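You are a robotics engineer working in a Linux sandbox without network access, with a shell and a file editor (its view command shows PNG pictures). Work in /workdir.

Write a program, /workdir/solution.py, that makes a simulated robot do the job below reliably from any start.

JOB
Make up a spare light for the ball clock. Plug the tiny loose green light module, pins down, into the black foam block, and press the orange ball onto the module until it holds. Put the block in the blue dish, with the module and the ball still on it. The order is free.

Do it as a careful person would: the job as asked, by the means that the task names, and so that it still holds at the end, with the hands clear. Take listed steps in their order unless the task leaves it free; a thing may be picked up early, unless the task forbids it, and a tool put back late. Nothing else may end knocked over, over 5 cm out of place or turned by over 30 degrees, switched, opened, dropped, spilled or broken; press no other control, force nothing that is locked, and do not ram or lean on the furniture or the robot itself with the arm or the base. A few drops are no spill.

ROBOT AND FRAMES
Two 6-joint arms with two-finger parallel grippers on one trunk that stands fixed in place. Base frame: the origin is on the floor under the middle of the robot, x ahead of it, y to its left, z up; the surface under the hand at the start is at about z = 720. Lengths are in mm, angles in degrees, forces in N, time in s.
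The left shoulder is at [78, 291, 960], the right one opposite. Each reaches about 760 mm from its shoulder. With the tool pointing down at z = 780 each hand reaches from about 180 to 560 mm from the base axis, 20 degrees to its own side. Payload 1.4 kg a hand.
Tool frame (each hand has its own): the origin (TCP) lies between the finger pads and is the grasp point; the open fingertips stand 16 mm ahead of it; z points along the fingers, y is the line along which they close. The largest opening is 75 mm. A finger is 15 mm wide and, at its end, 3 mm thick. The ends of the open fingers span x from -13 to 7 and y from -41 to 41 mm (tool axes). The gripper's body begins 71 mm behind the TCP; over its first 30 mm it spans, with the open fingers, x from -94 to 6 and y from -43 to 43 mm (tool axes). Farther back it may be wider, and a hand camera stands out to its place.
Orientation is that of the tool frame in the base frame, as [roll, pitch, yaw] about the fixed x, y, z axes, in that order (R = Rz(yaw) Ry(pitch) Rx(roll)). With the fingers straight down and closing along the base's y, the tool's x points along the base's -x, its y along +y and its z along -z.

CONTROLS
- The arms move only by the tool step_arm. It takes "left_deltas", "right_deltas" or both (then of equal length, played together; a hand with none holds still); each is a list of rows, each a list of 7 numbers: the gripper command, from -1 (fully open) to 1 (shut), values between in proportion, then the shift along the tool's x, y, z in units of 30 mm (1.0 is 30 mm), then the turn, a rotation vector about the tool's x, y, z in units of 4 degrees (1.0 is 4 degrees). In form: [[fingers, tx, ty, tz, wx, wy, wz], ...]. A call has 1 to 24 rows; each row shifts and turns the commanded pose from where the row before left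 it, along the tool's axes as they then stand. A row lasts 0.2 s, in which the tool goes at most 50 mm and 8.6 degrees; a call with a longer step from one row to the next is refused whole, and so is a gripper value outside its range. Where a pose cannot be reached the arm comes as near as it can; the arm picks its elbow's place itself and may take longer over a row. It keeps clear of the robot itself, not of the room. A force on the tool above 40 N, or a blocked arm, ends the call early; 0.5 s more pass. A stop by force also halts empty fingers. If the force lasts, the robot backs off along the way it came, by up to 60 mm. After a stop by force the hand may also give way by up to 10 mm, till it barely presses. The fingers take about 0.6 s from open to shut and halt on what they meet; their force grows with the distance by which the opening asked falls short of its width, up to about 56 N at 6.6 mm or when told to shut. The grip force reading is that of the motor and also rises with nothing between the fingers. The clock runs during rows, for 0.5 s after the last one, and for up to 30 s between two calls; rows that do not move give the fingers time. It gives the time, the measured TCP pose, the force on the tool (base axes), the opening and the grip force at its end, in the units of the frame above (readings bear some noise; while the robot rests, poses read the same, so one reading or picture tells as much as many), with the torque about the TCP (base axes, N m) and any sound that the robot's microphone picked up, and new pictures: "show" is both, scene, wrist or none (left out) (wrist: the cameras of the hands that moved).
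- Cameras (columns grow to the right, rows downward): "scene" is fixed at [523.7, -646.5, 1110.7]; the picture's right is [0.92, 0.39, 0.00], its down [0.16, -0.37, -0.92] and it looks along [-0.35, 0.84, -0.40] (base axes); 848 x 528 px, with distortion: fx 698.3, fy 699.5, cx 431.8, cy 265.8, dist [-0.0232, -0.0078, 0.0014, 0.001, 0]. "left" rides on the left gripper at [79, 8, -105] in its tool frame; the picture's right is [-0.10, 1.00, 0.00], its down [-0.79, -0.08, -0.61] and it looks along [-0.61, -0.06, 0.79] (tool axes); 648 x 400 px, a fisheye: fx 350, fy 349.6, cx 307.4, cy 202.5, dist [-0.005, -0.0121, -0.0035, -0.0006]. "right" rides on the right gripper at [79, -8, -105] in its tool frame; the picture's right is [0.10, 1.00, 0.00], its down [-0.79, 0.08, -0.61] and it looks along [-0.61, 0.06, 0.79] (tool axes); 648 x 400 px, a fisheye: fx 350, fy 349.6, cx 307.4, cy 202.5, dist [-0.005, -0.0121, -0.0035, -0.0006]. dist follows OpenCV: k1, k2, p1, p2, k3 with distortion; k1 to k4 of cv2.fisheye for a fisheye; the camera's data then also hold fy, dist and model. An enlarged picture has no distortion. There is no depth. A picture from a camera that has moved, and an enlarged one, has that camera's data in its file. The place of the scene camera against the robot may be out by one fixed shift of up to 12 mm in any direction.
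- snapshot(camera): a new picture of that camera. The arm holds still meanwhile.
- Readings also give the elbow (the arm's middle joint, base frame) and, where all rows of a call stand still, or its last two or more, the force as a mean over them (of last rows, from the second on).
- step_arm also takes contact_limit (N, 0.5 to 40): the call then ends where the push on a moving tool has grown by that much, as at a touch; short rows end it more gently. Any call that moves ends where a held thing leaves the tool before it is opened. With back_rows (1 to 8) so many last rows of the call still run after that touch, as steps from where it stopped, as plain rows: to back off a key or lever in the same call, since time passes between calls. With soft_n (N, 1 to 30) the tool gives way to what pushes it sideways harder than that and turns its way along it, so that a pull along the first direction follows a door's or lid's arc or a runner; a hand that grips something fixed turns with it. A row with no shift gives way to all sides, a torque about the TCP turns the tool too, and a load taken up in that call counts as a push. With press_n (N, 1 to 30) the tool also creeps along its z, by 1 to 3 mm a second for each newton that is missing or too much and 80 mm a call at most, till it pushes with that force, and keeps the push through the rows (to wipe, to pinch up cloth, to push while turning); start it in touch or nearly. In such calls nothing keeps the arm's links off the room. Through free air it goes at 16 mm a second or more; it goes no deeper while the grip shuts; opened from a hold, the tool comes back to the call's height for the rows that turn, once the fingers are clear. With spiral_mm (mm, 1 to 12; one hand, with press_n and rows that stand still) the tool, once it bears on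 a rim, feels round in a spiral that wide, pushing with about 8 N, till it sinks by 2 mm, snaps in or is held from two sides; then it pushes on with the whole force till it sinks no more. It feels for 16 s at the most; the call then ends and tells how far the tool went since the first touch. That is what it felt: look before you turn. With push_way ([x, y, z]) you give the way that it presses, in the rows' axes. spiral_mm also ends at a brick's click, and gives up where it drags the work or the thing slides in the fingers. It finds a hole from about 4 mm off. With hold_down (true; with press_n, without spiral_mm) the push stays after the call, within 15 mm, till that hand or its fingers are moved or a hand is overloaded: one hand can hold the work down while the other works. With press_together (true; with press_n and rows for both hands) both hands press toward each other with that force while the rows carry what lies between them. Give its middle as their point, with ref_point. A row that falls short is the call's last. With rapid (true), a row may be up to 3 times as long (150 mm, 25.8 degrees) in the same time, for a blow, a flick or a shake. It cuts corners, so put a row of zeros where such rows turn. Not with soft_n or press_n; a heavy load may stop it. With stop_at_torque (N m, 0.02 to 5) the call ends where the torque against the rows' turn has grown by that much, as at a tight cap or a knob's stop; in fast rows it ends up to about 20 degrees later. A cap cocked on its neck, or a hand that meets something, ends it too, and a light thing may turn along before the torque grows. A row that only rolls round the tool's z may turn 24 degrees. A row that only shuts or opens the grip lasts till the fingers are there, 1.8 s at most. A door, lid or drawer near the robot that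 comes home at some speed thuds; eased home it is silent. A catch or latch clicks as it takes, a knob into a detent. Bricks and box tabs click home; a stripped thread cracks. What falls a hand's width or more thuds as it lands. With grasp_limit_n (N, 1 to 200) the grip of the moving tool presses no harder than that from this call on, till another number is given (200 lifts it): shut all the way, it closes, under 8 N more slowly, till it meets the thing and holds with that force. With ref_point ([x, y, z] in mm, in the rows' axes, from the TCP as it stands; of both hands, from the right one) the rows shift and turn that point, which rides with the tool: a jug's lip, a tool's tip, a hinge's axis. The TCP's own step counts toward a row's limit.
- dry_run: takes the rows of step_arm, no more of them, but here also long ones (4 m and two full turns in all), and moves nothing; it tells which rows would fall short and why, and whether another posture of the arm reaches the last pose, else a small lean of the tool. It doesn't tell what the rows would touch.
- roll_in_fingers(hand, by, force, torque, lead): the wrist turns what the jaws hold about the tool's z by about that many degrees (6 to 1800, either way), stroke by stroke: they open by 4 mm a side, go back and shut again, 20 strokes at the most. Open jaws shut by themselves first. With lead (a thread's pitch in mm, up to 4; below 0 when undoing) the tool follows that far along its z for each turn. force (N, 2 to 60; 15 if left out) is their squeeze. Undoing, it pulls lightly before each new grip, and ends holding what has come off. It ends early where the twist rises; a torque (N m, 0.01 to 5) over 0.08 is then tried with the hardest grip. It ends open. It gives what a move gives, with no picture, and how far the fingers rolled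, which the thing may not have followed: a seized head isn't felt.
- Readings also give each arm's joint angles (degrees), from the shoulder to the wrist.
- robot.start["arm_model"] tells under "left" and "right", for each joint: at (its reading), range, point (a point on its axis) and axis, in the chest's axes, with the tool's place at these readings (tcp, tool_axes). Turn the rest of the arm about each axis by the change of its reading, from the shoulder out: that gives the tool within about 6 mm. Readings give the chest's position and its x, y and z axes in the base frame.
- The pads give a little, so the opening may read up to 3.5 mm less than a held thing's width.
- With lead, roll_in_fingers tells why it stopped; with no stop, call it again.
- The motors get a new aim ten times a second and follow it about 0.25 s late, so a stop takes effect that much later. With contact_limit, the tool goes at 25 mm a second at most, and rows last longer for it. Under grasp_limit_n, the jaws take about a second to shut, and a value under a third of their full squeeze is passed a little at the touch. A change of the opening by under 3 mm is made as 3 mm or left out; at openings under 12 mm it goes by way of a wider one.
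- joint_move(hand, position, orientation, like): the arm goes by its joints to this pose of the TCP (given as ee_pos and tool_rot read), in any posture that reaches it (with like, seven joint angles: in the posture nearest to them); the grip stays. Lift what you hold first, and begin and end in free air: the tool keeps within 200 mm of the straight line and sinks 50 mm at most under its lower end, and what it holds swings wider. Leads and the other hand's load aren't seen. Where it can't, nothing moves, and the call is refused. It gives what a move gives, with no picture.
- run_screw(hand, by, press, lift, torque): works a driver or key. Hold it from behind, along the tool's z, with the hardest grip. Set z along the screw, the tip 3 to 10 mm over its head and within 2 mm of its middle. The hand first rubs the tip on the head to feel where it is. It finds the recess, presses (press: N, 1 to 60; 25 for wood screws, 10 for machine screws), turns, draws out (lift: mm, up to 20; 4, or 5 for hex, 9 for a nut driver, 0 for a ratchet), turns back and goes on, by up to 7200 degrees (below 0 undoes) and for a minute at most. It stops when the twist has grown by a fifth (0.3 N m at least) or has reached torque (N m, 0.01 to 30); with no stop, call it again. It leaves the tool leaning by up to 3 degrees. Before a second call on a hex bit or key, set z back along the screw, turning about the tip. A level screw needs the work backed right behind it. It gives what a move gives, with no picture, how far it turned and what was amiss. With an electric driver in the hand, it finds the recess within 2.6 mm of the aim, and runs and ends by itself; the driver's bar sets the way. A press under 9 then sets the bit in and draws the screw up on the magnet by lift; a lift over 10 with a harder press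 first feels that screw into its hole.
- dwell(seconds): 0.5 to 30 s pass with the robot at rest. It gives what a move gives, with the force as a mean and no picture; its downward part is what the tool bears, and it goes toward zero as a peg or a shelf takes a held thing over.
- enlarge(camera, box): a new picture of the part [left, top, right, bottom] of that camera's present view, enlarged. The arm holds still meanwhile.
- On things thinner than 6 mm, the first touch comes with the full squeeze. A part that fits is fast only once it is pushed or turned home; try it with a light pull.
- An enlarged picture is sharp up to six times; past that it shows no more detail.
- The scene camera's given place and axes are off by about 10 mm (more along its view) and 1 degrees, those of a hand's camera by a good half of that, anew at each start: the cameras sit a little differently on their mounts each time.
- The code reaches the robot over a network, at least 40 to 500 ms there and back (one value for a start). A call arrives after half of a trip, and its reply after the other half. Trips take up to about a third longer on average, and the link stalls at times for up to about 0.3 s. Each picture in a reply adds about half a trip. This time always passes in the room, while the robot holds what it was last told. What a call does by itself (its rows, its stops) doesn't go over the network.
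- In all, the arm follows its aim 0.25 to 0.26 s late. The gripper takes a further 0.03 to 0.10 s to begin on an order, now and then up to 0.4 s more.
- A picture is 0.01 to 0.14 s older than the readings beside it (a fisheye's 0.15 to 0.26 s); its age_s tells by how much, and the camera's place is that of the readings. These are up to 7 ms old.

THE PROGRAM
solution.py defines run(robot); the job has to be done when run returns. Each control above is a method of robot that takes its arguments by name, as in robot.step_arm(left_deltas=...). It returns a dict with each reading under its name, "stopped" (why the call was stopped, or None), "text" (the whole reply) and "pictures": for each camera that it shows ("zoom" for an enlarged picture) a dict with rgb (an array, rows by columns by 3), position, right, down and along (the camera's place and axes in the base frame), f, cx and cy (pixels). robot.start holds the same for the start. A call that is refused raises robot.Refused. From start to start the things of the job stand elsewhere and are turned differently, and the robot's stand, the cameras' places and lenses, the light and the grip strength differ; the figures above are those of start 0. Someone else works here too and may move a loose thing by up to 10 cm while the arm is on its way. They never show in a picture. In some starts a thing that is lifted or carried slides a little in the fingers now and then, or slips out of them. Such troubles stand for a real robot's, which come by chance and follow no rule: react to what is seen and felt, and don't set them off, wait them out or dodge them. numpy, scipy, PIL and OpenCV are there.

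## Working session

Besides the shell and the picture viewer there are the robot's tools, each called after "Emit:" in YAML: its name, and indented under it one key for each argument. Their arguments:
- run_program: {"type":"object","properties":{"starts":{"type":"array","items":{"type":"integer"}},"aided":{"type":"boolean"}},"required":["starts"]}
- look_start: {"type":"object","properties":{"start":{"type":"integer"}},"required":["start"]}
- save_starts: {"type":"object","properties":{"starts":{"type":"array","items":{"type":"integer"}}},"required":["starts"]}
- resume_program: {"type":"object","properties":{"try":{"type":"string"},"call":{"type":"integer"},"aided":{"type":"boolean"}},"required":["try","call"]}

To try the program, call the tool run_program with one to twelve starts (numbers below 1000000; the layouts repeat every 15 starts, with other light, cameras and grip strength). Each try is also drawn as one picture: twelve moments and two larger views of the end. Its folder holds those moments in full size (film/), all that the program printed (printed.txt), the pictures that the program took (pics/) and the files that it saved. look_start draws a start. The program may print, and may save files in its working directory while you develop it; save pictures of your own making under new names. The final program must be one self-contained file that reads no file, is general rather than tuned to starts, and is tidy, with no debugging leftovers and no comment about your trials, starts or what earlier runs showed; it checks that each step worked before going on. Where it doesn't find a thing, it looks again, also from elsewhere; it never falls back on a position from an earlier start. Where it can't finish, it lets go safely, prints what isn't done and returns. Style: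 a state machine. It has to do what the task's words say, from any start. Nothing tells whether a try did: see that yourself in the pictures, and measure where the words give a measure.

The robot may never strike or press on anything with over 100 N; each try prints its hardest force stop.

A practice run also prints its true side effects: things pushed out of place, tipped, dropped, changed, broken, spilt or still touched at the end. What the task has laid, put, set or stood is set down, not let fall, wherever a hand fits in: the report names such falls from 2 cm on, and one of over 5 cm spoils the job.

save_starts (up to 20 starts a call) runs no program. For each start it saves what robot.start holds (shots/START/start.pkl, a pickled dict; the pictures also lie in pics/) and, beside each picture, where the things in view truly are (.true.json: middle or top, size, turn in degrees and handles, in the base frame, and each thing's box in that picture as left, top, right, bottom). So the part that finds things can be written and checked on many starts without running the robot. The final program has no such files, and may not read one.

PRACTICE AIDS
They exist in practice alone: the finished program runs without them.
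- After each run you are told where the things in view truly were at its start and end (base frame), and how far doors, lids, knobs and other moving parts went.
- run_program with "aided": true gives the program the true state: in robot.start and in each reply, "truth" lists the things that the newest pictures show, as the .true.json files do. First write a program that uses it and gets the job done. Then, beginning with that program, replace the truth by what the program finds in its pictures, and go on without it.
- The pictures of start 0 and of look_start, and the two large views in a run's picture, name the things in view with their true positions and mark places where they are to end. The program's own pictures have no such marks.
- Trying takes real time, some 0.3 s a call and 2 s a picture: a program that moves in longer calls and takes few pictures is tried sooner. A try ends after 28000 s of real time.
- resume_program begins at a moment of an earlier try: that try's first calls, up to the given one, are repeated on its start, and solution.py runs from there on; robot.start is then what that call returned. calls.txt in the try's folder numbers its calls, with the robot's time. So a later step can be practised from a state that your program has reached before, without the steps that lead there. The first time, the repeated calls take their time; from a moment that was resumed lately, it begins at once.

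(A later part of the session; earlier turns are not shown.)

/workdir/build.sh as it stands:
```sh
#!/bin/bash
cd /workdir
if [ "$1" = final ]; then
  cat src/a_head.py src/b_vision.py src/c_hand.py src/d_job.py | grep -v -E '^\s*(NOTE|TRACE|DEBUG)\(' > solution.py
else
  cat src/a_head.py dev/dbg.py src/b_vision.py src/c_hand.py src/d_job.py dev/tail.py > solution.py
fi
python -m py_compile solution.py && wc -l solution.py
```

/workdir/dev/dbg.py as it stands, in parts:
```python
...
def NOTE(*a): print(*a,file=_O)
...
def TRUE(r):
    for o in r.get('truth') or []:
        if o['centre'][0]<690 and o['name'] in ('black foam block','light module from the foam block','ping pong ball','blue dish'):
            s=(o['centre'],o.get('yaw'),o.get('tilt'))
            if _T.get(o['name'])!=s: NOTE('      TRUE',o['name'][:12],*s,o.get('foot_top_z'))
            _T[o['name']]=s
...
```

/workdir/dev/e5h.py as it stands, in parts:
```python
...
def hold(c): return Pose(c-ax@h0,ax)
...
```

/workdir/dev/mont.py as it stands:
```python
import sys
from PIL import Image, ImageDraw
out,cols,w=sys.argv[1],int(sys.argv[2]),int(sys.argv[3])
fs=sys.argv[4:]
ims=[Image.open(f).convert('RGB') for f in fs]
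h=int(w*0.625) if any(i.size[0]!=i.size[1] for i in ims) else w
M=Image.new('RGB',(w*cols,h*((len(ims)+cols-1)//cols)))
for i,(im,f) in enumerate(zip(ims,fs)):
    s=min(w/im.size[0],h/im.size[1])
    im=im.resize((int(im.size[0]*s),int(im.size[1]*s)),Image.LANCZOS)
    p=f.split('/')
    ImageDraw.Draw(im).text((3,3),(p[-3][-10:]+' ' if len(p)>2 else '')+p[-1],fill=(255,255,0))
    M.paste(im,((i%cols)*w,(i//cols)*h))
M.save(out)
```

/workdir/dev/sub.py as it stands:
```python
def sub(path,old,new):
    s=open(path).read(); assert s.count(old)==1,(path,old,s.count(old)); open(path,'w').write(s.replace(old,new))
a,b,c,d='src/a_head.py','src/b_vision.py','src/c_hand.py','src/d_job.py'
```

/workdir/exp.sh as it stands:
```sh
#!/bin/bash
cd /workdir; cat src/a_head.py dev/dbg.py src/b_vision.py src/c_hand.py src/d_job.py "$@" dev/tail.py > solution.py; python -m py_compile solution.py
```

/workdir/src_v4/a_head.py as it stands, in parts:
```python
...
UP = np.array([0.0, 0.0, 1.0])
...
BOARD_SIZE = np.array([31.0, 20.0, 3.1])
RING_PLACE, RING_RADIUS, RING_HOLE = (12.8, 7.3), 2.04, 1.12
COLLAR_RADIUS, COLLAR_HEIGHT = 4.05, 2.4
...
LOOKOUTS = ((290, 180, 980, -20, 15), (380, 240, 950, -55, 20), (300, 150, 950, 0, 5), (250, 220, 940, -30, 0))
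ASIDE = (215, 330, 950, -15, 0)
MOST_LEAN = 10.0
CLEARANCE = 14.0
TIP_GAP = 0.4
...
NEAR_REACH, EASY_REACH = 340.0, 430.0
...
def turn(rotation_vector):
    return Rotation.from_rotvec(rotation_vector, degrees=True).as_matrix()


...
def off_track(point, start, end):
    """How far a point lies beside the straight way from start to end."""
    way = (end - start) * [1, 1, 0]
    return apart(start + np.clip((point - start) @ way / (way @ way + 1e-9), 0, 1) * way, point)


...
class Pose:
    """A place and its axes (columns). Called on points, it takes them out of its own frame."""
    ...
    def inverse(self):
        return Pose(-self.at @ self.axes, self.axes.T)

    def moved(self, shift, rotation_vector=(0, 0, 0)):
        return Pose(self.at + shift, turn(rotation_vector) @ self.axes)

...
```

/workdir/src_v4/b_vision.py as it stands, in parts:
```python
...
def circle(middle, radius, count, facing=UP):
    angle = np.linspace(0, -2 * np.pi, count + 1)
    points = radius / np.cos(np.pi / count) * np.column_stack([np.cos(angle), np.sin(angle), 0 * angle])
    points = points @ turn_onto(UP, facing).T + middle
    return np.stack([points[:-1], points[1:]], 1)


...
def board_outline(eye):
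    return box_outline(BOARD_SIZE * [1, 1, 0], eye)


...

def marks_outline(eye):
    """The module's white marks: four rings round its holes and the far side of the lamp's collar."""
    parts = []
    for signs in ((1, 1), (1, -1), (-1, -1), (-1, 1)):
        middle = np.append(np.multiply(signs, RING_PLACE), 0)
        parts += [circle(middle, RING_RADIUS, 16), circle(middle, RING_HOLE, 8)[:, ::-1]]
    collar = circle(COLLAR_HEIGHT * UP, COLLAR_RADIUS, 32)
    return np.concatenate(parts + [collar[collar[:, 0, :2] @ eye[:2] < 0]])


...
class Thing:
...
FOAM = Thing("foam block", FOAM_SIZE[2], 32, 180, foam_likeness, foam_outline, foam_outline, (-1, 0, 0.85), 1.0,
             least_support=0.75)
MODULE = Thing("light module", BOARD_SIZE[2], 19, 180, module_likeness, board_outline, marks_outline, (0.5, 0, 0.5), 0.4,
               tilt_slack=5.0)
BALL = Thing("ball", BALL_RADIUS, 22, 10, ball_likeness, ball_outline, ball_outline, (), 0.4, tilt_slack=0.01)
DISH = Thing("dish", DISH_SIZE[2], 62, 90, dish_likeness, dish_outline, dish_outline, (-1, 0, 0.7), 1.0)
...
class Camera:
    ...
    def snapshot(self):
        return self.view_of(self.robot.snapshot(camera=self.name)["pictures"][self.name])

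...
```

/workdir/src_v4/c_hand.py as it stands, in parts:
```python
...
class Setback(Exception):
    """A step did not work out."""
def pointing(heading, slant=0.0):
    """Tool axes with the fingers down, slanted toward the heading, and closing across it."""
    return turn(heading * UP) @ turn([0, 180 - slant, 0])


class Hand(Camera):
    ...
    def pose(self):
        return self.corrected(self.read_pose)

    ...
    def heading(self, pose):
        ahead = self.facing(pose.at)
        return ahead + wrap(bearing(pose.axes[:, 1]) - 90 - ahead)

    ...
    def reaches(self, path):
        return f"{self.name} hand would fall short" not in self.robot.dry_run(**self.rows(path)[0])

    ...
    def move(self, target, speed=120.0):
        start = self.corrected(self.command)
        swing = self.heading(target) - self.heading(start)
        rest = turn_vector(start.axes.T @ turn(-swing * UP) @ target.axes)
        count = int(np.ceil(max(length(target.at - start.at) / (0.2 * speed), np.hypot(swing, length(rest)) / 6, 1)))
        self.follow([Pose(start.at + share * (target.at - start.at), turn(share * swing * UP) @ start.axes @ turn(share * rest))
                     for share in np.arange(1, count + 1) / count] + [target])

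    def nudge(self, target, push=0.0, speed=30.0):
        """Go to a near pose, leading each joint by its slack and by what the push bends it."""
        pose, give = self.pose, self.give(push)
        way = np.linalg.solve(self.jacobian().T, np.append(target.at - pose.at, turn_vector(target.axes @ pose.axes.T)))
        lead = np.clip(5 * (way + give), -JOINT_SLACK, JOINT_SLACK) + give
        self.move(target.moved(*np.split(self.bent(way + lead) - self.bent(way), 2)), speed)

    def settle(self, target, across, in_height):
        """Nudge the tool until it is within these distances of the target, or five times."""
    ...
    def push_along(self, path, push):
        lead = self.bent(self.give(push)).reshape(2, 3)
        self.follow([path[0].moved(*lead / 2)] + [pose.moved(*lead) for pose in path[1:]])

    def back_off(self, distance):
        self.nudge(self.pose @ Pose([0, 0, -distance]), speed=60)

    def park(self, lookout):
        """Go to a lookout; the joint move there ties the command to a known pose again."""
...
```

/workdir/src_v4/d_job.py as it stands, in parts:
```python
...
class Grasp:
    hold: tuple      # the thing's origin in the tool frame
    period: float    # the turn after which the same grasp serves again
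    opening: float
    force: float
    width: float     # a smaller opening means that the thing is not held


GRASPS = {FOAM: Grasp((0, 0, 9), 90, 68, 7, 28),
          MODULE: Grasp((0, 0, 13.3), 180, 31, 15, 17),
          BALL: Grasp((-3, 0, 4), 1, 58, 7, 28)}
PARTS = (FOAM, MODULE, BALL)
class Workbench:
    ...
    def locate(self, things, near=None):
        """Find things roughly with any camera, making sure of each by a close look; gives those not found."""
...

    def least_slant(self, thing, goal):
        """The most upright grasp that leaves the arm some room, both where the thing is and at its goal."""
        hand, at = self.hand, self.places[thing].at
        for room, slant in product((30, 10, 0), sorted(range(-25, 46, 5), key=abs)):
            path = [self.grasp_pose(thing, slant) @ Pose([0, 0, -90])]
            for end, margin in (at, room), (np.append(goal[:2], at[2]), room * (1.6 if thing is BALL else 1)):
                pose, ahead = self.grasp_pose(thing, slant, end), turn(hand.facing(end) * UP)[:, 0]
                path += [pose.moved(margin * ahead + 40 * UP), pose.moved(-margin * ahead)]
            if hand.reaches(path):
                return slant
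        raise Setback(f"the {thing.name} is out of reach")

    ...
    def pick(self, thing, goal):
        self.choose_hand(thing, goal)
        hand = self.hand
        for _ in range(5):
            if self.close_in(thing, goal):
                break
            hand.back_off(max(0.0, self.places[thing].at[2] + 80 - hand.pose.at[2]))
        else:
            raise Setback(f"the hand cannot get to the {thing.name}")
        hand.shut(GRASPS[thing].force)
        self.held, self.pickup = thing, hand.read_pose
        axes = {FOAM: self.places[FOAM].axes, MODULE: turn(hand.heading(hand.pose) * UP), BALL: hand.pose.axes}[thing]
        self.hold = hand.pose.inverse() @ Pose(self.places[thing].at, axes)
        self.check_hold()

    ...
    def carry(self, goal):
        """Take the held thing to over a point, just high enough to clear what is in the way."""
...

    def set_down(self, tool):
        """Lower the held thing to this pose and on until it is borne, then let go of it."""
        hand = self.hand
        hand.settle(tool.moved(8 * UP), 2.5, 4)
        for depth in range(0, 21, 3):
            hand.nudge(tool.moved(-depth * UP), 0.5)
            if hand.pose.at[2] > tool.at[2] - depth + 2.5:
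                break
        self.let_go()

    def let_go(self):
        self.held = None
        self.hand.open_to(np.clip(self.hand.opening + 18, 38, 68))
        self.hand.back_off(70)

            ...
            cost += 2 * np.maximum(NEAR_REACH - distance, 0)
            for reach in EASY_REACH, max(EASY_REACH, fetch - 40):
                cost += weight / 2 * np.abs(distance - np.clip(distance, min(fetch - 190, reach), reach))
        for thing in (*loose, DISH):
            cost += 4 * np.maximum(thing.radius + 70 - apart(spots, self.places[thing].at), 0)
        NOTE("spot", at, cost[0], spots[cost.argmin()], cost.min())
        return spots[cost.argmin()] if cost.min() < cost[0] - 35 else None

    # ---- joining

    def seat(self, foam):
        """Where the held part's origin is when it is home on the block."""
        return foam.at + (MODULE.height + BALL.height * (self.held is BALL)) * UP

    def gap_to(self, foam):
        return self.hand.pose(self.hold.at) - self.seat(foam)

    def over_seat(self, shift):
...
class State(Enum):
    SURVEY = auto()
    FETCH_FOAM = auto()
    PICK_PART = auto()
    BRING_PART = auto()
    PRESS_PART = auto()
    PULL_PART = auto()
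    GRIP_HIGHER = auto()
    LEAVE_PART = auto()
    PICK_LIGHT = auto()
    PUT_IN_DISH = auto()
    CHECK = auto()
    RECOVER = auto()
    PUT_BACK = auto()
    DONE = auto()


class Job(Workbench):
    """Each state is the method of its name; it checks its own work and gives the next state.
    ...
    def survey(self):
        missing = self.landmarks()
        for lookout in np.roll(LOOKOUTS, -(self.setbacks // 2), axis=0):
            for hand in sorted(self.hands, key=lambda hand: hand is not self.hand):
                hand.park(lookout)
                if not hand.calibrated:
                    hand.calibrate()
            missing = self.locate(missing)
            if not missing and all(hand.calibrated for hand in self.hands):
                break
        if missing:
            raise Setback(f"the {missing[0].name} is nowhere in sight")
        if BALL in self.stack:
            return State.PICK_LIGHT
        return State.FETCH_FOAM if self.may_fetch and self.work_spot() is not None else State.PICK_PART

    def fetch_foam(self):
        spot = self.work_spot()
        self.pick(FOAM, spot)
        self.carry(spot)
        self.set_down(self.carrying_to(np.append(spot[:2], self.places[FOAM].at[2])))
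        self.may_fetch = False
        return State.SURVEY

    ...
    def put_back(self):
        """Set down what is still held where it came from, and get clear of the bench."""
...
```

```bash
cd /workdir && for f in $(grep -l "left the tool" runs/*/trace.txt); do echo "== $f"; grep -B3 -A1 "left the tool" $f | sed -E 's/ rot\[[^]]*\]//; s/lead\[[^]]*\]//; s/\.0\b//g; s/; the commanded.*//; s/\(.* hand\): the held thing//' | tr -s ' ' | cut -c1-120 | grep -v STATE | grep -E "^ [lr] |light mod" | tail -3; done | head -120
```

```text
== runs/033_start1/trace.txt
 TRUE light module [339, 164, 763] 77 0 [759, 767]
 l t71.3 n10 at[320.8 63.4 777.9] Fz-0.4 w10.5 g0.1 stopped in row 8 left the tool
 TRUE light module [329, 92, 724] 66 0 [720, 728]
== runs/034_start1/trace.txt
 fit8 light module sup 0.93 at [315.7 35.9 763.8] yaw -121.6 tilt 0.5
 l t67.7 n9 at[340.5 26.8 775.6] Fz0.5 w0 g4 stopped in row 5 left the tool
 TRUE light module [327, 30, 724] 69 0 [720, 728]
== runs/034_start8/trace.txt
 TRUE light module [358, 31, 760] -47 1 [756, 764]
 l t103.2 n4 at[355.3 29.8 760.6] Fz0.9 w0 g0.1 stopped in row 4 left the tool
 TRUE light module [359, 30, 734] -51 9 [728, 739]
== runs/036_start1/trace.txt
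 TRUE light module [352, 16, 746] -159 2 [742, 751]
 l t344.4 n22 at[345.2 49.1 762.5] Fz-0.9 w0 g12.5 stopped in row 6 left the tool
 TRUE light module [348, 37, 732] -176 0 [728, 736]
== runs/036_start10/trace.txt
 TRUE light module [388, 148, 748] -15 0 [744, 752]
 l t75 n9 at[288. 131.4 760.3] Fz0.7 w0 g0 stopped in row 9 left the tool
 TRUE light module [293, 141, 724] -25 0 [720, 728]
== runs/036_start13/trace.txt
 fit14 light module sup 0.97 at [285.3 -57.8 751.6] yaw 97.9 tilt 0.4
 l t199.8 n6 at[338. -23.2 767.9] Fz0.4 w0 g0.1 stopped in row 5 left the tool
== runs/036_start5/trace.txt
 TRUE light module [395, 76, 746] -48 1 [742, 751]
 l t91.8 n6 at[408.3 9.2 767.7] Fz0.4 w0 g19.9 stopped in row 6 left the tool
 TRUE light module [389, 58, 724] 128 168 [717, 731]
== runs/036_start6/trace.txt
 l t143.2 n24 at[384.6 -16.6 769.4] Fz-0.3 w0 g24.2 stopped in row 15 left the tool
 TRUE light module [400, -21, 724] -11 0 [720, 728]
== runs/037_start10/trace.txt
 TRUE light module [389, 147, 743] -15 0 [739, 747]
 l t74.8 n9 at[328.5 135.9 757.3] Fz-0.3 w0.7 g0.1 stopped in row 5 left the tool
 TRUE light module [357, 147, 724] -21 0 [720, 728]
== runs/038_start11/trace.txt
 TRUE light module [439, 118, 746] -151 0 [742, 750]
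 l t110.5 n6 at[438.4 107.5 771.5] Fz0.2 w0 g11.6 stopped in row 6 left the tool
 TRUE light module [440, 117, 732] -162 0 [728, 736]
== runs/038_start22/trace.txt
 fit7 light module sup 1.00 at [311.2 175.7 723.3] yaw -92.9 tilt 0.2
 l t69.5 n7 at[312.7 174.7 759.8] Fz-0.5 w0 g9.4 stopped in row 7 left the tool
== runs/041_start103/trace.txt
 l t71.3 n7 at[293. 93.3 758.5] Fz-0.4 w19.2 g14.8 
 l t74.1 n11 at[306.9 -9.5 762.9] Fz0 w0.3 g0.1 stopped in row 8 left the tool
== runs/041_start107/trace.txt
 fit11 light module sup 1.00 at [410.8 46.4 748.6] yaw -21.3 tilt 0.6
 l t88.9 n6 at[364.8 -1. 757.5] Fz-0.3 w0 g0.1 stopped in row 6 left the tool
== runs/043_start101/trace.txt
 TRUE light module [440, 115, 748] -161 1 [744, 752]
 l t69 n4 at[440.9 105.3 774.3] Fz0.1 w0 g38.5 stopped in row 4 left the tool
 TRUE light module [438, 115, 732] -173 0 [728, 736]
== runs/047_start100/trace.txt
 fit20 light module sup 1.00 at [304.9 177.8 731.6] yaw -61.3 tilt 0.3
 l t151.9 n3 at[299.9 179.5 752.8] Fz0.7 w0 g19.7 stopped in row 3 left the tool
 TRUE light module [303, 184, 732] -60 0 [728, 736]
== runs/048_start113/trace.txt
 TRUE light module [336, 30, 758] -50 1 [753, 762]
 l t92.2 n4 at[336.3 26.6 760.9] Fz0.5 w0 g0.1 stopped in row 4 left the tool
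 TRUE light module [336, 30, 732] -49 2 [728, 736]
== runs/050_start115/trace.txt
 TRUE light module [466, 175, 741] -6 1 [737, 745]
 l t89.2 n9 at[467.9 174.8 758.2] Fz-0.4 w0 g1.6 stopped in row 5 left the tool
 TRUE light module [467, 181, 732] -15 0 [728, 736]
== runs/051_start124/trace.txt
 TRUE light module [362, 259, 746] 121 0 [742, 750]
 l t150.3 n20 at[293.9 2.1 757.9] Fz-0.2 w0 g17 stopped in row 20 left the tool
 TRUE light module [300, 12, 724] 78 0 [720, 728]
== runs/052_start202/trace.txt
 l t129.1 n3 at[309.8 39. 754.7] Fz0.8 w0 g0.7 stopped in row 3 left the tool
== runs/052_start203/trace.txt
 l t97.7 n15 at[347.3 13.6 771.2] Fz0.8 w0 g12.3 stopped in row 10 left the tool
 TRUE light module [346, 20, 732] -90 0 [728, 736]
 l t182.1 n6 at[321.7 96.3 763.5] Fz0.5 w0 g0 stopped in row 6 left the tool
== runs/052_start204/trace.txt
 TRUE light module [336, 193, 745] -36 0 [741, 749]
 l t117.9 n17 at[440.5 1.9 762.2] Fz0.4 w0 g19.3 stopped in row 17 left the tool
 TRUE light module [448, 9, 724] -52 0 [720, 728]
== runs/055_start217/trace.txt
 TRUE light module [380, 25, 745] -111 0 [741, 749]
 l t103.5 n18 at[372.9 11.1 771.9] Fz0.3 w0 g13.9 stopped in row 13 left the tool
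 TRUE light module [380, 25, 732] -48 0 [728, 736]
== runs/056_start225/trace.txt
 fit65 light module sup 1.00 at [335.1 43.8 723.9] yaw -23.5 tilt 0.5
 l t367.5 n6 at[335.5 44.8 758.2] Fz-0.2 w0 g18.8 stopped in row 6 left the tool
 TRUE light module [341, 51, 724] 153 0 [720, 728]
== runs/056_start229/trace.txt
 TRUE light module [299, 16, 758] 117 1 [753, 762]
 l t247.5 n4 at[295.9 -22.5 775.5] Fz-0.3 w0 g0.1 stopped in row 4 left the tool
 TRUE light module [289, 16, 724] -66 175 [719, 729]
```

```bash
cd /workdir && cat > dev/e16.py <<'E'
def run(robot):
    J=Job(robot); h=J.hand=J.hands[0]
    J.hands[1].park(ASIDE); h.park(LOOKOUTS[0])
    print(h.model['range'], h.shoulder)
    for z in (735,):
      for d in range(220,641,30):
        at=h.shoulder*[1,1,0]+turn(-35*UP)[:,0]*d+z*UP
        ok=[s for s in range(-50,71,5) if h.reaches([Pose(h.shoulder*[1,1,0]+turn(-35*UP)[:,0]*400+800*UP,pointing(-35,0)),Pose(at,pointing(-35,s))])]
        print(z,d,ok[:1],ok[-1:],len(ok))
E
./exp.sh dev/e16.py; ls runs | grep -E "^05[34]"; ls runs/054*/ | head -20
```

```text
053_start5
054_start5
calls.txt
film
film.png
fits.pkl
pics
printed.txt
solution.py
trace.txt
u0.png
u1.png
u2.png
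u3.png
u4.png
```

Emit:
run_program:
  starts: [5]
  aided: true

```text
start 5: the program ran to its end; ended at 98 s after 381 calls; force stops 0; side effects: none; picture: runs/058_start5/film.png
truly, at the start (base frame, mm): black foam block middle [508.0, 105.0, 724.0], turned 102.0 degrees; light module from the foam block middle [395.0, 76.0, 724.0], turned -48.0 degrees; blue dish middle [457.0, -146.0, 731.0], turned 121.0 degrees; alkaline cell middle [568.0, 440.0, 729.0], turned -90.0 degrees; sponge middle [600.0, 555.0, 736.0]; alkaline cell middle [588.0, 440.0, 729.0], turned -90.0 degrees; red flat cell tub middle [580.0, 655.0, 745.0], turned -90.0 degrees; small cell tray middle [600.0, 440.0, 726.0], turned -90.0 degrees; rechargeable cell middle [608.0, 440.0, 729.0], turned -90.0 degrees; rechargeable cell middle [628.0, 440.0, 729.0], turned -90.0 degrees; cell tester middle [615.0, 310.0, 733.0], turned -90.0 degrees; tester contact slider middle [597.0, 278.0, 745.0], slid to -0.0 (shut 0.0, open 12.0); ping pong ball middle [580.0, -40.0, 740.0], turned -90.0 degrees
truly, at the end (base frame, mm): black foam block middle [508.0, 105.0, 724.0], turned 102.0 degrees; light module from the foam block middle [395.0, 76.0, 724.0], turned -48.0 degrees; blue dish middle [457.0, -146.0, 731.0], turned 121.0 degrees; tester contact slider middle [597.0, 278.0, 745.0], slid to -0.0 (shut 0.0, open 12.0); cell tester middle [615.0, 310.0, 733.0], turned -90.0 degrees; ping pong ball middle [580.0, -40.0, 740.0], turned -90.0 degrees
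truly, parts that move: tester contact slider slides from 0 (shut) to 12 (open) mm: -0 at the start, -0 to -0 on the way, -0 at the end
[[-148.0, 173.0], [-88.0, 118.0], [0.0, 0.0], [2.0, 175.0], [-88.0, 88.0], [2.0, 178.0], [-118.0, 118.0]] [ 60.  300.  918.9]
735 220 [-50] [-5] 10
735 250 [-50] [50] 14
735 280 [-45] [50] 20
735 310 [-40] [55] 20
735 340 [-35] [60] 20
735 370 [-25] [65] 19
735 400 [-20] [65] 18
735 430 [-15] [70] 18
735 460 [-5] [70] 16
735 490 [0] [70] 15
735 520 [10] [70] 13
735 550 [15] [70] 12
735 580 [25] [70] 10
735 610 [30] [70] 9
735 640 [35] [70] 8
```

```bash
cd /workdir && python dev/mont.py /tmp/m.png 5 300 runs/054_start5/u?.png runs/056_start229/fit_038.jpg runs/056_start229/fit_039.jpg runs/056_start229/fit_040.jpg runs/056_start229/fit_041.jpg runs/056_start229/fit_044.jpg
```

```text
(no output)
```

View /tmp/m.png

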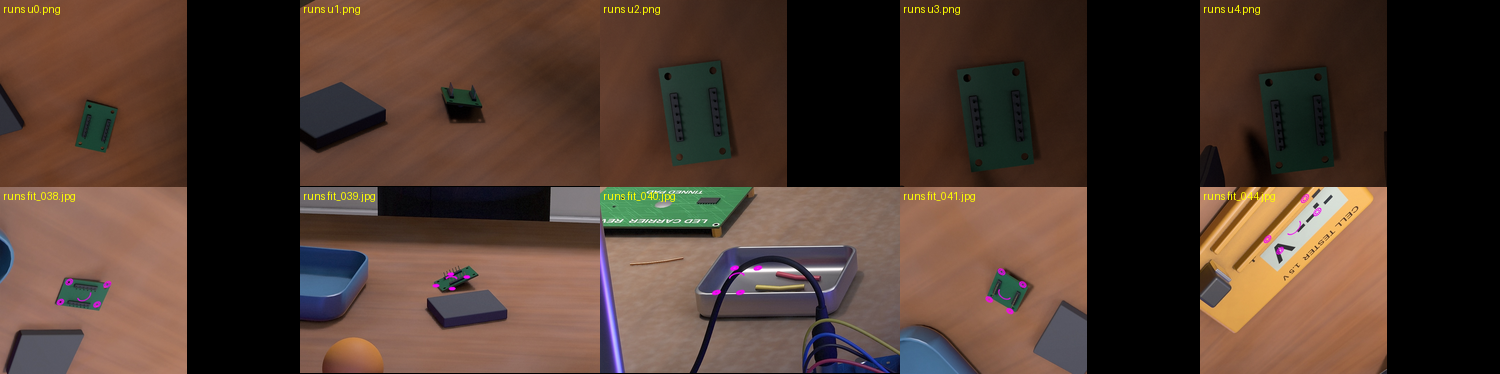

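```bash
cd /workdir && cat > /tmp/ed.py <<'E'
exec(open('dev/sub.py').read())
sub(b,'''def marks_outline(eye):
    """The module's white marks: four rings round its holes and the far side of the lamp's collar."""
    parts = []
    for signs in ((1, 1), (1, -1), (-1, -1), (-1, 1)):
        middle = np.append(np.multiply(signs, RING_PLACE), 0)
        parts += [circle(middle, RING_RADIUS, 16), circle(middle, RING_HOLE, 8)[:, ::-1]]
    collar = circle(COLLAR_HEIGHT * UP, COLLAR_RADIUS, 32)
    return np.concatenate(parts + [collar[collar[:, 0, :2] @ eye[:2] < 0]])
''','''def round_holes(radius, count):
    return np.concatenate([circle(RING_PLACE * [x, y, 0], radius, count) for x in (1, -1) for y in (1, -1)])


def marks_outline(eye):
    """The module's white marks: four rings round its holes and the far side of the lamp's collar."""
    collar = circle(COLLAR_HEIGHT * UP, COLLAR_RADIUS, 32)
    return np.concatenate([round_holes(RING_RADIUS, 16), round_holes(RING_HOLE, 8)[:, ::-1],
                           collar[collar[:, 0, :2] @ eye[:2] < 0]])


def back_outline(eye):
    return np.concatenate([board_outline(eye), round_holes(RING_HOLE, 4)[:, ::-1]])
''')
sub(a,'RING_HOLE = (12.8, 7.3),','RING_HOLE = np.array([12.8, 7.3, 0.0]),')
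sub(b,'''BALL = Thing("ball"''','''UPTURNED = Thing("upturned light module", 6.5, 19, 180, module_likeness, board_outline, back_outline, (-1, 1, 0), 1.5,
                 tilt_slack=15.0, least_support=0.7)
BALL = Thing("ball"''')
sub(d,'''    width: float     # a smaller opening means that the thing is not held
''','''    width: float     # a smaller opening means that the thing is not held
    slant: float = 0.0
''')
sub(d,'''          BALL: Grasp(''','''          UPTURNED: Grasp((0, 0, 13.3), 180, 34, 7, 17, slant=-25),
          BALL: Grasp(''')
sub(d,'''    def least_slant(self, thing, goal):
        """The most upright grasp that leaves the arm some room, both where the thing is and at its goal."""
        hand, at = self.hand, self.places[thing].at
        for room, slant in product((30, 10, 0), sorted(range(-25, 46, 5), key=abs)):''','''    def best_slant(self, thing, goal):
        """The slant nearest to the grasp's own that leaves the arm some room, where the thing is and at its goal."""
        hand, at = self.hand, self.places[thing].at
        slants = sorted(range(-25, 46, 5), key=lambda slant: abs(slant - GRASPS[thing].slant))
        for room, slant in product((30, 10, 0), slants):''')
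s=open(d).read().replace('least_slant','best_slant'); open(d,'w').write(s)
sub(d,'''{FOAM: self.places[FOAM].axes, MODULE: turn(hand.heading(hand.pose) * UP), BALL: hand.pose.axes}[thing]''',
 '''{FOAM: self.places[FOAM].axes, BALL: hand.pose.axes}.get(thing, turn(hand.heading(hand.pose) * UP))''')
sub(d,'''    FETCH_FOAM = auto()
''','''    TURN_OVER = auto()
    FETCH_FOAM = auto()
''')
sub(d,'''        if missing:
            raise Setback(f"the {missing[0].name} is nowhere''','''        if missing == [MODULE] and not self.locate([UPTURNED]):
            return State.TURN_OVER
        if missing:
            raise Setback(f"the {missing[0].name} is nowhere''')
sub(d,'''    def fetch_foam(self):''','''    def turn_over(self):
        """Stand the upturned module on its near end and tip it onto its pins. Where the wrist cannot swing
        that far, lay it down nearer, with its far end raised, for the next try."""
        self.places[MODULE] = self.places[UPTURNED]
        self.pick(UPTURNED, self.places[UPTURNED].at)
        lane, from_end = self.free_lane(), Pose(BOARD_SIZE * [0.5, 0, 0.5]) @ self.hold.inverse()
        tool = lane @ Pose([380, 0, 0], turn([0, -95, 0])) @ from_end
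        if tool.tilt < 180 - MOST_SLANT:
            tool = lane @ Pose([310, 0, 0], turn([0, -18, 0])) @ from_end
        self.carry(tool(self.hold.at))
        self.hand.move(tool.moved(CLEARANCE * UP), 70)
        self.set_down(tool, UP + lane.axes[:, 0])
        if self.locate([MODULE], tool.at):
            raise Setback("the light module is still upside down")
        return State.SURVEY

    def fetch_foam(self):''')
sub(a,'MOST_LEAN = 10.0\n','MOST_LEAN, MOST_SLANT = 10.0, 57.0\n')
sub(d,'''    def set_down(self, tool):''','''    def set_down(self, tool, way=UP):''')
sub(d,'''        hand.settle(tool.moved(8 * UP), 2.5, 4)
        for depth in range(0, 21, 3):
            hand.nudge(tool.moved(-depth * UP), 0.5)''','''        hand.settle(tool.moved(8 * way), 2.5, 4)
        for depth in range(0, 21, 3):
            hand.nudge(tool.moved(-depth * way), 0.5)''')
sub(d,'''    # ---- joining
''','''    def free_lane(self):
        """The spot on the bench's level under the shoulder, with x along the strip that is freest of things."""
        foot = np.append(self.hand.shoulder[:2], self.places[self.held].at[2] - self.held.height)
        lanes = [Pose(foot, turn(-np.sign(foot[1]) * angle * UP)) for angle in range(20, 51, 5)]
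        return max(lanes, key=lambda lane: min(off_track(self.places[thing].at, foot, lane([EASY_REACH, 0, 0])) - thing.radius
                                               for thing in (FOAM, BALL, DISH)))

    # ---- joining
''')
E
python /tmp/ed.py && ./build.sh; grep -E " 26[01]\.[0-9] s" runs/056_start229/calls.txt; sed -n 100,116p runs/036_start5/calls.txt
```

```text
1201 solution.py
277 260.7 s step_arm
278 261.6 s joint_move
279 261.8 s snapshot
100 99.4 s dry_run
101 102.2 s step_arm
102 103.1 s joint_move
103 103.5 s dry_run
104 105.6 s step_arm
105 106.5 s joint_move
106 106.8 s snapshot
107 107.1 s snapshot
108 107.4 s snapshot
109 109.3 s dry_run
110 111.5 s step_arm
111 112.4 s joint_move
112 112.6 s dry_run
113 112.9 s dry_run
114 113.1 s dry_run
115 113.4 s dry_run
116 113.7 s dry_run
```

Emit:
resume_program:
  try: "056_start229"
  call: 278
  aided: true

```text
start 229: the program ran to its end; ended at 1534 s after 1439 calls; force stops 0; side effects: led spare tipped; picture: runs/059_start229/film.png
truly, at the start (base frame, mm): black foam block middle [473.0, 59.0, 724.0], turned 124.0 degrees; light module from the foam block middle [363.0, 260.0, 724.0], turned 121.0 degrees; blue dish middle [320.0, -106.0, 731.0], turned -98.0 degrees; tester contact slider middle [497.0, 278.0, 745.0], slid to -0.0 (shut 0.0, open 12.0); ping pong ball middle [480.0, -40.0, 740.0], turned -90.0 degrees; cell tester middle [515.0, 310.0, 733.0], turned -90.0 degrees; green carrier board middle [545.0, -355.0, 757.0], turned -86.0 degrees; sleeve offcut middle [622.0, -240.0, 757.0], turned -98.0 degrees; offcut tin middle [635.0, -245.0, 761.0], turned -84.0 degrees; sleeve offcut middle [635.0, -245.0, 757.0], turned -84.0 degrees; alkaline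 cell middle [468.0, 440.0, 729.0], turned -90.0 degrees; alkaline cell middle [488.0, 440.0, 729.0], turned -90.0 degrees; bare copper lead middle [605.0, -330.0, 754.0], turned -70.0 degrees; small cell tray middle [500.0, 440.0, 726.0], turned -90.0 degrees; rechargeable cell middle [508.0, 440.0, 729.0], turned -90.0 degrees; rechargeable cell middle [528.0, 440.0, 729.0], turned -90.0 degrees
truly, at the end (base frame, mm): black foam block middle [342.0, 26.0, 724.0], turned 114.0 degrees; light module from the foam block middle [371.0, 186.0, 724.0], turned -23.0 degrees; blue dish middle [320.0, -106.0, 731.0], turned -98.0 degrees; tester contact slider middle [497.0, 278.0, 745.0], slid to -0.0 (shut 0.0, open 12.0); cell tester middle [515.0, 310.0, 733.0], turned -90.0 degrees; alkaline cell middle [468.0, 440.0, 729.0], turned -90.0 degrees; small cell tray middle [500.0, 440.0, 726.0], turned -90.0 degrees; ping pong ball middle [480.0, -40.0, 740.0], turned -90.0 degrees; sponge middle [500.0, 555.0, 736.0]; green carrier board middle [545.0, -355.0, 757.0], turned -86.0 degrees; yellow jumper wire middle [701.0, -6.0, 749.0]; blue jumper wire middle [702.0, -9.0, 753.0]; white jumper wire middle [705.0, -13.0, 756.0]; teal jumper wire middle [714.0, -3.0, 755.0]; processor chip middle [755.0, 364.0, 807.0], turned 0.0 degrees; spare minutes light module middle [755.0, 364.0, 736.0], turned 0.0 degrees
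truly, parts that move: tester contact slider slides from 0 (shut) to 12 (open) mm: -0 at the start, -0 to -0 on the way, -0 at the end; third right parts cabinet drawer slides from 0 (shut) to 125 (open) mm: 0 at the start, 0 to 0 on the way, 0 at the end; second right parts cabinet drawer slides from 0 (shut) to 125 (open) mm: 0 at the start, 0 to 0 on the way, 0 at the end; bottom right parts cabinet drawer slides from 0 (shut) to 125 (open) mm: 0 at the start, 0 to 0 on the way, 0 at the end; top right parts cabinet drawer slides from 0 (shut) to 125 (open) mm: 0 at the start, 0 to 0 on the way, 0 at the end
TURN_OVER: the light module is still upside down
TURN_OVER: stopped in row 5 (left hand): the held thing left the tool; the commanded pose is now the measured one
TURN_OVER: stopped in row 5 (left hand): the held thing left the tool; the commanded pose is now the measured one
TURN_OVER: stopped in row 5 (left hand): the held thing left the tool; the commanded pose is now the measured one
TURN_OVER: the light module is still upside down
TURN_OVER: the light module is still upside down
TURN_OVER: the light module is still upside down
TURN_OVER: the light module is still upside down
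TURN_OVER: the light module is still upside down
TURN_OVER: the light module is still upside down
TURN_OVER: the light module is still upside down
TURN_OVER: the light module is still upside down
TURN_OVER: the light module is still upside down
Not done: the module is not plugged into the foam block; the ball is not on the module; the block is not in the dish.
```

Emit:
resume_program:
  try: "036_start5"
  call: 105
  aided: true

```text
start 5: the program ran to its end; ended at 374 s after 306 calls; force stops 0; side effects: led spare tipped; picture: runs/060_start5/film.png
truly, at the start (base frame, mm): black foam block middle [508.0, 105.0, 724.0], turned 102.0 degrees; light module from the foam block middle [395.0, 76.0, 724.0], turned -48.0 degrees; blue dish middle [457.0, -146.0, 731.0], turned 121.0 degrees; alkaline cell middle [568.0, 440.0, 729.0], turned -90.0 degrees; sponge middle [600.0, 555.0, 736.0]; alkaline cell middle [588.0, 440.0, 729.0], turned -90.0 degrees; red flat cell tub middle [580.0, 655.0, 745.0], turned -90.0 degrees; small cell tray middle [600.0, 440.0, 726.0], turned -90.0 degrees; rechargeable cell middle [608.0, 440.0, 729.0], turned -90.0 degrees; rechargeable cell middle [628.0, 440.0, 729.0], turned -90.0 degrees; cell tester middle [615.0, 310.0, 733.0], turned -90.0 degrees; tester contact slider middle [597.0, 278.0, 745.0], slid to -0.0 (shut 0.0, open 12.0); ping pong ball middle [580.0, -40.0, 740.0], turned -90.0 degrees
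truly, at the end (base frame, mm): black foam block middle [342.0, -1.0, 724.0], turned 78.0 degrees; light module from the foam block middle [445.0, 163.0, 724.0], turned 158.0 degrees; blue dish middle [457.0, -146.0, 731.0], turned 121.0 degrees; tester contact slider middle [597.0, 278.0, 745.0], slid to -0.0 (shut 0.0, open 12.0); cell tester middle [615.0, 310.0, 733.0], turned -90.0 degrees; ping pong ball middle [580.0, -40.0, 740.0], turned -90.0 degrees; alkaline cell middle [568.0, 440.0, 729.0], turned -90.0 degrees; alkaline cell middle [588.0, 440.0, 729.0], turned -90.0 degrees; small cell tray middle [600.0, 440.0, 726.0], turned -90.0 degrees; rechargeable cell middle [608.0, 440.0, 729.0], turned -90.0 degrees; rechargeable cell middle [628.0, 440.0, 729.0], turned -90.0 degrees; sponge middle [600.0, 555.0, 736.0]
truly, parts that move: tester contact slider slides from 0 (shut) to 12 (open) mm: -0 at the start, -0 to -0 on the way, -0 at the end
TURN_OVER: the light module is still upside down
TURN_OVER: the light module is still upside down
PUT_BACK: a pose is out of the left hand's reach
PUT_BACK: a pose is out of the left hand's reach
PUT_BACK: a pose is out of the left hand's reach
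PUT_BACK: a pose is out of the left hand's reach
PUT_BACK: a pose is out of the left hand's reach
PUT_BACK: a pose is out of the left hand's reach
PUT_BACK: a pose is out of the left hand's reach
PUT_BACK: a pose is out of the left hand's reach
PUT_BACK: a pose is out of the left hand's reach
PUT_BACK: a pose is out of the left hand's reach
PUT_BACK: a pose is out of the left hand's reach
Not done: the module is not plugged into the foam block; the ball is not on the module; the block is not in the dish.
```

```bash
cd /workdir && cat > dev/to.sh <<'E'
#!/bin/bash
# usage: to.sh run n  : nth TURN_OVER block
awk -v n=$2 '/^STATE/{on=0} /^STATE TURN_OVER/{k++; if(k==n) on=1} on' /workdir/runs/$1/trace.txt | grep -v locate | sed -E 's/ rot\[[^]]*\]//; s/lead\[[^]]*\]//; s/\.0\b//g; s/\[7[0-9]+, 7[0-9]+\]$//; s/ Fz[-0-9.]+//; s/TRUE //; s/upturned light module/up/; s/light module/mod/; s/; the comm.*//' | tr -s ' ' | cut -c1-100
E
chmod +x dev/to.sh; dev/to.sh 059_start229 1; dev/to.sh 059_start229 2 | tail -12;  dev/to.sh 059_start229 6 | tail -32
```

```text
STATE TURN_OVER
 r t322.2 n5 at[ 219.6 -331.2 950.8] w38 g0.1 
 r t323.1 n0 at[ 218. -331.2 950.1] w38 g0.1 
slant -15
 l t327.2 n13 at[297.9 -22.8 828. ] w38 g0.2 
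 fit21 up sup 0.96 at [280.2 1. 723.3] yaw 114 tilt 15.6
slant -15
 l t330.8 n4 at[288.4 -15.1 782.4] w38 g0.1 
 fit22 up sup 0.97 at [281. 2.3 723.9] yaw 114.1 tilt 15.8
 l t333.7 n3 at[287.4 -13.7 779.1] w35.2 g0 
 l t336 n7 at[284.1 -5.3 754.6] w35.2 g0.1 
 fit23 up sup 0.97 at [282.6 4.8 723.6] yaw 114.2 tilt 16
 l t339.1 n4 at[283.2 0.7 742.2] w35.2 g0.1 
 l t340.4 n2 at[282.6 1.4 737.3] w35.2 g0.1 
 l t343.5 n5 at[281.7 1.7 737. ] w18.4 g5.7 {'grasp_limit_n': 7} 
 mod [286, 13, 724] -66 155 
 fit24 up sup 0.86 at [279.6 6.3 724. ] yaw -64.9 tilt 27.4
hold [ 1.4 0.1 13.8] [ -6.1 155.3 36.5]
 l t347 n9 at[279.4 3.9 768.6] w18.4 g5.9 
 mod [284, 16, 755] -65 155 
 l t351.1 n16 at[365.4 186.6 769. ] w18.4 g6 
 mod [364, 192, 758] -32 155 
 l t353.4 n7 at[365.6 182.6 752.4] w18.4 g5.6 
 mod [370, 193, 742] -20 163 
 l t355 n3 at[371.2 181.1 742.6] w18.4 g6.1 
 mod [375, 190, 732] -20 163 
 l t356.7 n4 at[365.9 182.3 736.8] w18.4 g4.8 
 mod [371, 193, 727] -21 163 
 l t358 n2 at[365.9 182.4 736.8] w18.4 g5.8 
 mod [371, 193, 727] -21 162 
 l t359.8 n3 at[367.3 188.7 740.7] w37.2 g0 
 mod [373, 196, 724] -17 150 
 l t362.3 n8 at[360.6 158.6 801.8] w37.6 g0 
 fit25 mod sup 0.28 at [345.3 192.7 713.3] yaw 7.8 tilt 2
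 fit26 mod sup 0.26 at [369.9 196.5 703.2] yaw 174.7 tilt 2
 l t441.2 n7 at[380.5 188.3 750.7] w33.6 g0.1 
 fit50 up sup 0.86 at [370.2 193.5 722. ] yaw 163.4 tilt 29.1
 l t444.1 n4 at[374.3 191.6 739.9] w33.6 g0 
 l t445.4 n2 at[374.4 191.8 738.7] w33.6 g0 
 l t446.8 n2 at[376.7 191. 738.9] w33.6 g0 
 l t448.3 n3 at[375. 191.8 735.7] w33.6 g0 
 l t451.4 n5 at[373.8 191.4 735.2] w17.6 g6.7 {'grasp_limit_n': 7} 
 mod [372, 194, 724] -16 149 
 fit51 up sup 0.86 at [368.9 192.7 722. ] yaw -15.6 tilt 32.7
hold [ 0.2 -0.1 14.1] [ -7.4 152.2 44.5]
 l t454.2 n7 at[371.8 191.5 749.1] w0 g38.4 stopped in row 5 (left hand): the held thing left the to
 mod [372, 202, 724] -12 157 
 l t802.5 n10 at[413.6 167.9 828.3] w38.4 g0.1 
 fit146 up sup 0.93 at [369.9 179.3 723.3] yaw 158.9 tilt 16.7
slant -20
 l t805.8 n4 at[386.7 173.8 775. ] w38.4 g0.1 
 fit147 up sup 0.94 at [369. 181.4 723.5] yaw 159 tilt 15.7
 l t808.8 n3 at[386.8 173.6 774.7] w34.4 g0 
 l t810.9 n6 at[377.5 178.2 752.3] w34.4 g0.1 
 fit148 up sup 0.97 at [369.6 184.2 723.5] yaw 159.2 tilt 15.9
 l t814 n5 at[374.3 182.2 740.8] w34.4 g0 
 l t815.3 n2 at[372. 182.5 735.6] w34.4 g0 
 l t818.4 n5 at[371.9 181.7 735.4] w19.6 g5.6 {'grasp_limit_n': 7} 
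 mod [373, 186, 724] -21 166 
 fit149 up sup 0.94 at [368.4 182.9 723.5] yaw -20.7 tilt 16.1
hold [-0.7 -0.1 12.5] [ -4.4 149. 16.7]
 l t821.2 n6 at[371.2 181.7 754.8] w19.6 g6.8 
 mod [372, 187, 743] -21 166 
 l t822.5 n2 at[363.6 187.6 753.6] w19.6 g6.3 
 mod [364, 191, 742] -21 167 
 l t824.3 n4 at[362.8 187.2 745.5] w19.6 g6.1 
 mod [367, 195, 734] -21 161 
 l t825.9 n3 at[373.2 183.3 743.5] w19.6 g5.7 
 mod [377, 190, 732] -21 160 
 l t827.4 n3 at[367.9 184.8 737.1] w19.6 g6.4 
 mod [372, 192, 726] -21 160 
 l t828.8 n2 at[367.7 184.9 737.1] w19.6 g6.7 
 mod [372, 192, 726] -21 159 
 l t830.9 n3 at[369.3 191. 739.8] w37.6 g0 
 mod [373, 193, 724] -23 166 
 l t833.5 n8 at[377.3 172.8 803.6] w37.6 g0.1 
 fit150 mod sup 0.29 at [352.6 216.5 712.4] yaw 158 tilt 4.2
 fit151 mod sup 0.23 at [367.2 184.6 726.3] yaw 158.6 tilt 6
 fit152 mod sup 0.36 at [345.9 183. 717.1] yaw 145.4 tilt 5.8
```

```bash
cd /workdir && dev/to.sh 060_start5 1 | grep -E "slant|fit|hold|mod"; dev/to.sh 060_start5 2; grep -A4 "STATE RECOVER" runs/060_start5/trace.txt | sed -n 7,14p | cut -c1-150
```

```text
slant -10
 fit21 up sup 0.92 at [387.1 51.2 726.2] yaw 131.3 tilt 6.6
slant -10
 fit22 up sup 0.99 at [385.5 52.6 727.3] yaw 132.5 tilt 15.5
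 fit23 up sup 0.96 at [385.8 54.6 727.1] yaw 132.7 tilt 16.1
 mod [389, 59, 725] 131 164 
 fit24 up sup 0.90 at [384.3 54.4 727.5] yaw -47.2 tilt 16.7
hold [-0.3 -0. 10.5] [ -2.4 155.5 13. ]
 mod [389, 58, 744] 131 164 
 mod [366, 192, 743] 148 162 
 mod [366, 194, 735] 158 163 
 mod [376, 190, 732] 158 162 
 mod [370, 192, 726] 158 162 
 mod [370, 192, 724] 157 161 
 fit25 mod sup 0.38 at [371.1 187.1 715.4] yaw 167.3 tilt 1.8
 fit26 mod sup 0.18 at [367.9 187. 725.1] yaw 159.6 tilt 8.4
 fit27 mod sup 0.33 at [382.9 194. 722.9] yaw 54.9 tilt 4.5
STATE TURN_OVER
 r t268 n5 at[ 215.6 -330.5 951. ] w38.1 g0 
 r t268.9 n0 at[ 215.8 -330.5 951. ] w38.1 g0 
slant -20
 l t272.4 n10 at[410.3 175.4 825.6] w37.8 g0.1 
 fit48 up sup 0.93 at [368.2 188.9 723.2] yaw 158.7 tilt 20.1
slant -25
 l t275.5 n4 at[392. 179.7 780.4] w37.8 g0.2 
 fit49 up sup 0.65 at [367.2 189.1 720.5] yaw 158.2 tilt 17.8
 fit50 up sup 0.97 at [366.5 189.4 723.5] yaw 158.7 tilt 20
 l t278.8 n3 at[391.5 179.7 779.5] w33.8 g0.1 
 l t281.1 n6 at[377.4 185.3 751.7] w33.8 g0 
 fit51 up sup 0.71 at [367. 189.6 721.3] yaw 158.6 tilt 5.6
 l t284.3 n5 at[372.9 187.2 739.3] w33.8 g0.1 
 l t285.7 n2 at[371. 188. 735.5] w33.8 g0.1 
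 l t287 n2 at[371.1 188.1 735.5] w33.8 g0.1 
 l t288.4 n2 at[371.2 188. 735.4] w33.8 g0.1 
 l t289.8 n2 at[371.2 188.1 735.4] w33.8 g0 
 l t291.2 n2 at[371.2 188. 735.4] w33.8 g0 
 l t294.1 n5 at[371.7 188.1 735.2] w19.8 g6 {'grasp_limit_n': 7} 
 mod [370, 193, 724] 156 161 
 fit52 up sup 0.88 at [365.8 190.4 722.4] yaw -21.9 tilt 17.1
hold [ 0.1 -0.1 14.3] [ -0.3 137.2 -0. ]
 l t297.4 n7 at[371.5 188.5 752.4] w19.8 g7 
 mod [370, 193, 741] 156 161 
 l t299.4 n5 at[429.9 166.5 751.8] w19.8 g6.3 
 mod [428, 171, 739] 156 157 
 l t303.2 n14 at[405.6 174.2 755.1] w19.8 g6.6 
 mod [419, 174, 740] 30 88 
 l t304.8 n3 at[414.2 171.8 750.8] w19.8 g6.7 
 mod [427, 170, 736] 14 88 
 l t306.1 n2 at[414.1 170.7 750.7] w19.8 g6.4 
 mod [428, 170, 736] 14 88 
 l t307.5 n2 at[415. 171.5 750.7] w19.8 g6.3 
 mod [428, 170, 736] 10 87 
 l t308.9 n2 at[414.8 169.9 750.4] w19.8 g6.5 
 mod [429, 170, 736] 7 87 
 l t310.3 n2 at[415.3 171.4 750.3] w19.8 g6.5 
 mod [429, 169, 736] 7 87 
 l t312 n3 at[414.3 170.2 750.1] w19.8 g7.1 
 mod [429, 170, 736] 0 86 
 l t313.9 n3 at[408.3 172.2 743. ] w37.8 g0 
 mod [441, 165, 728] 158 144 
 l t316.2 n7 at[358.5 191.1 787.1] w37.8 g0.1 
 mod [443, 164, 724] 158 171 
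 fit53 mod sup 0.35 at [449.9 157.4 711. ] yaw 129.1 tilt 1.1
 fit54 mod sup 0.29 at [455.2 171.6 716.3] yaw 140.5 tilt 2
STATE RECOVER
 l t322.1 n10 at[358.3 191.2 787.1] lead[-1.6  1.1  0.3] rot[-0.1 -0.1 -0.1] Fz-3.2 w37.8 g0.1   
      TRUE light module [445.0, 163.0, 724.0] 158.0 161 [715.0, 733.0]
STATE PUT_BACK
 l t323.9 n3 at[358.  191.3 787.1] lead[-1.3  1.   0.3] rot[-0.1 -0.2 -0.1] Fz-3.4 w55.8 g0.0   
STATE RECOVER
 l t327.1 n10 at[357.9 191.4 787.3] lead[-1.2  0.9  0.1] rot[-0.1 -0.2 -0.1] Fz-3.2 w55.8 g0.0   
STATE PUT_BACK
```

```bash
cd /workdir && cat > /tmp/ed.py <<'E'
exec(open('dev/sub.py').read())
s=open(d).read()
i=s.index('    def turn_over(self):'); j=s.index('    def fetch_foam(self):')
s=s[:i]+'''    def turn_over(self):
        self.places[MODULE] = self.places[UPTURNED]
        self.pick(UPTURNED, self.places[UPTURNED].at)
        self.tip_over()
        if self.locate([MODULE], self.hand.pose.at):
            raise Setback("the light module is still upside down")
        return State.SURVEY

'''+s[j:]
i=s.index('    def free_lane(self):'); j=s.index('    # ---- joining')
s=s[:i]+s[j:]
open(d,'w').write(s)
sub(d,'''    def set_down(self, tool, way=UP):
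        """Lower the held thing to this pose and on until it is borne, then let go of it."""
        hand = self.hand
        hand.settle(tool.moved(8 * way), 2.5, 4)
        for depth in range(0, 21, 3):
            hand.nudge(tool.moved(-depth * way), 0.5)
            if hand.pose.at[2] > tool.at[2] - depth + 2.5:
                break
        self.let_go()
''','''    def touch_down(self, tool):
        """Lower the held thing to this pose and on until it is borne."""
        hand = self.hand
        hand.settle(tool.moved(8 * UP), 2.5, 4)
        for depth in range(0, 21, 3):
            hand.nudge(tool.moved(-depth * UP), 0.5)
            if hand.pose.at[2] > tool.at[2] - depth + 2.5:
                break

    def set_down(self, tool):
        self.touch_down(tool)
        self.let_go()

    def tip_over(self):
        """In the freest lane before the shoulder, stand the held module on its near end and draw it over that."""
        hand = self.hand
        foot = np.append(hand.shoulder[:2], self.places[self.held].at[2] - self.held.height)
        lanes = [Pose(foot, turn(-np.sign(foot[1]) * angle * UP)) @ Pose([400, 0, 0]) for angle in range(20, 51, 5)]
        lane = max(lanes, key=lambda lane: min(off_track(self.places[thing].at, foot, lane.at) - thing.radius
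                                               for thing in (FOAM, BALL, DISH)))
        near_end = self.hold(BOARD_SIZE * [-0.5, 0, -0.5])
        tool = lane @ Pose([0, 0, 0], pointing(0, MOST_SLANT)) @ Pose(-near_end)
        self.carry(lane.at)
        hand.move(tool.moved(CLEARANCE * UP), 70)
        self.touch_down(tool)
        hand.push_along([hand.pose.moved(-way * lane.axes[:, 0]) for way in (0, 0, *range(0, 25, 4))], 2.5)
        self.let_go()
''')
sub(d,'Grasp((0, 0, 13.3), 180, 34, 7, 17, slant=-25)','Grasp((0, 0, 9), 180, 34, 4, 15, slant=-25)')
sub(a,'10.0, 57.0','10.0, 50.0')
sub(c,'''        self.nudge(self.pose @ Pose([0, 0, -distance]), speed=60)''','''        """Draw back along the fingers or, failing that, upward."""
        target = self.pose @ Pose([0, 0, -distance])
        self.nudge(target if self.reaches([target]) else self.pose.moved(distance * UP), speed=60)''')
E
python /tmp/ed.py && cat > dev/e17.py <<'E'
def run(robot):
    J=Job(robot); J.survey(); g=np.random.default_rng(int(abs(robot.start['left_ee_pos'][0])*10))
    def truth():
        for cam in ('scene','left','right'):
            for o in robot.snapshot(camera=cam).get('truth') or []:
                if o['name'].startswith('light module from'): return o['centre'],o.get('yaw'),o.get('tilt')
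    GRASPS[MODULE]=replace(GRASPS[MODULE],force=4)
    for k in range(10):
        try:
            th=MODULE if not J.locate([MODULE]) else UPTURNED if not J.locate([UPTURNED]) else None
            t0=truth()
            if th is None: print('lost',t0); break
            GRASPS[th]=replace(GRASPS[th],slant=g.choice([-25,-25,-15,-5]))
            NOTE('STATE TURN_OVER')
            J.pick(th,J.places[th].at)
            ang=(Pose([0,0,0],pointing(0,MOST_SLANT))@J.hold)
            J.tip_over()
            J.hand.park(LOOKOUTS[0])
            print(th.name[:2],t0[2],'pitch %.0f'%np.degrees(np.arctan2(ang.axes[2,0],ang.axes[0,0])),'->',truth())
        except (Setback,robot.Refused) as e:
            print(str(e)[:60]); J.put_back(); J.hand.park(LOOKOUTS[0])
E
./exp.sh dev/e17.py
```

```text
(no output)
```

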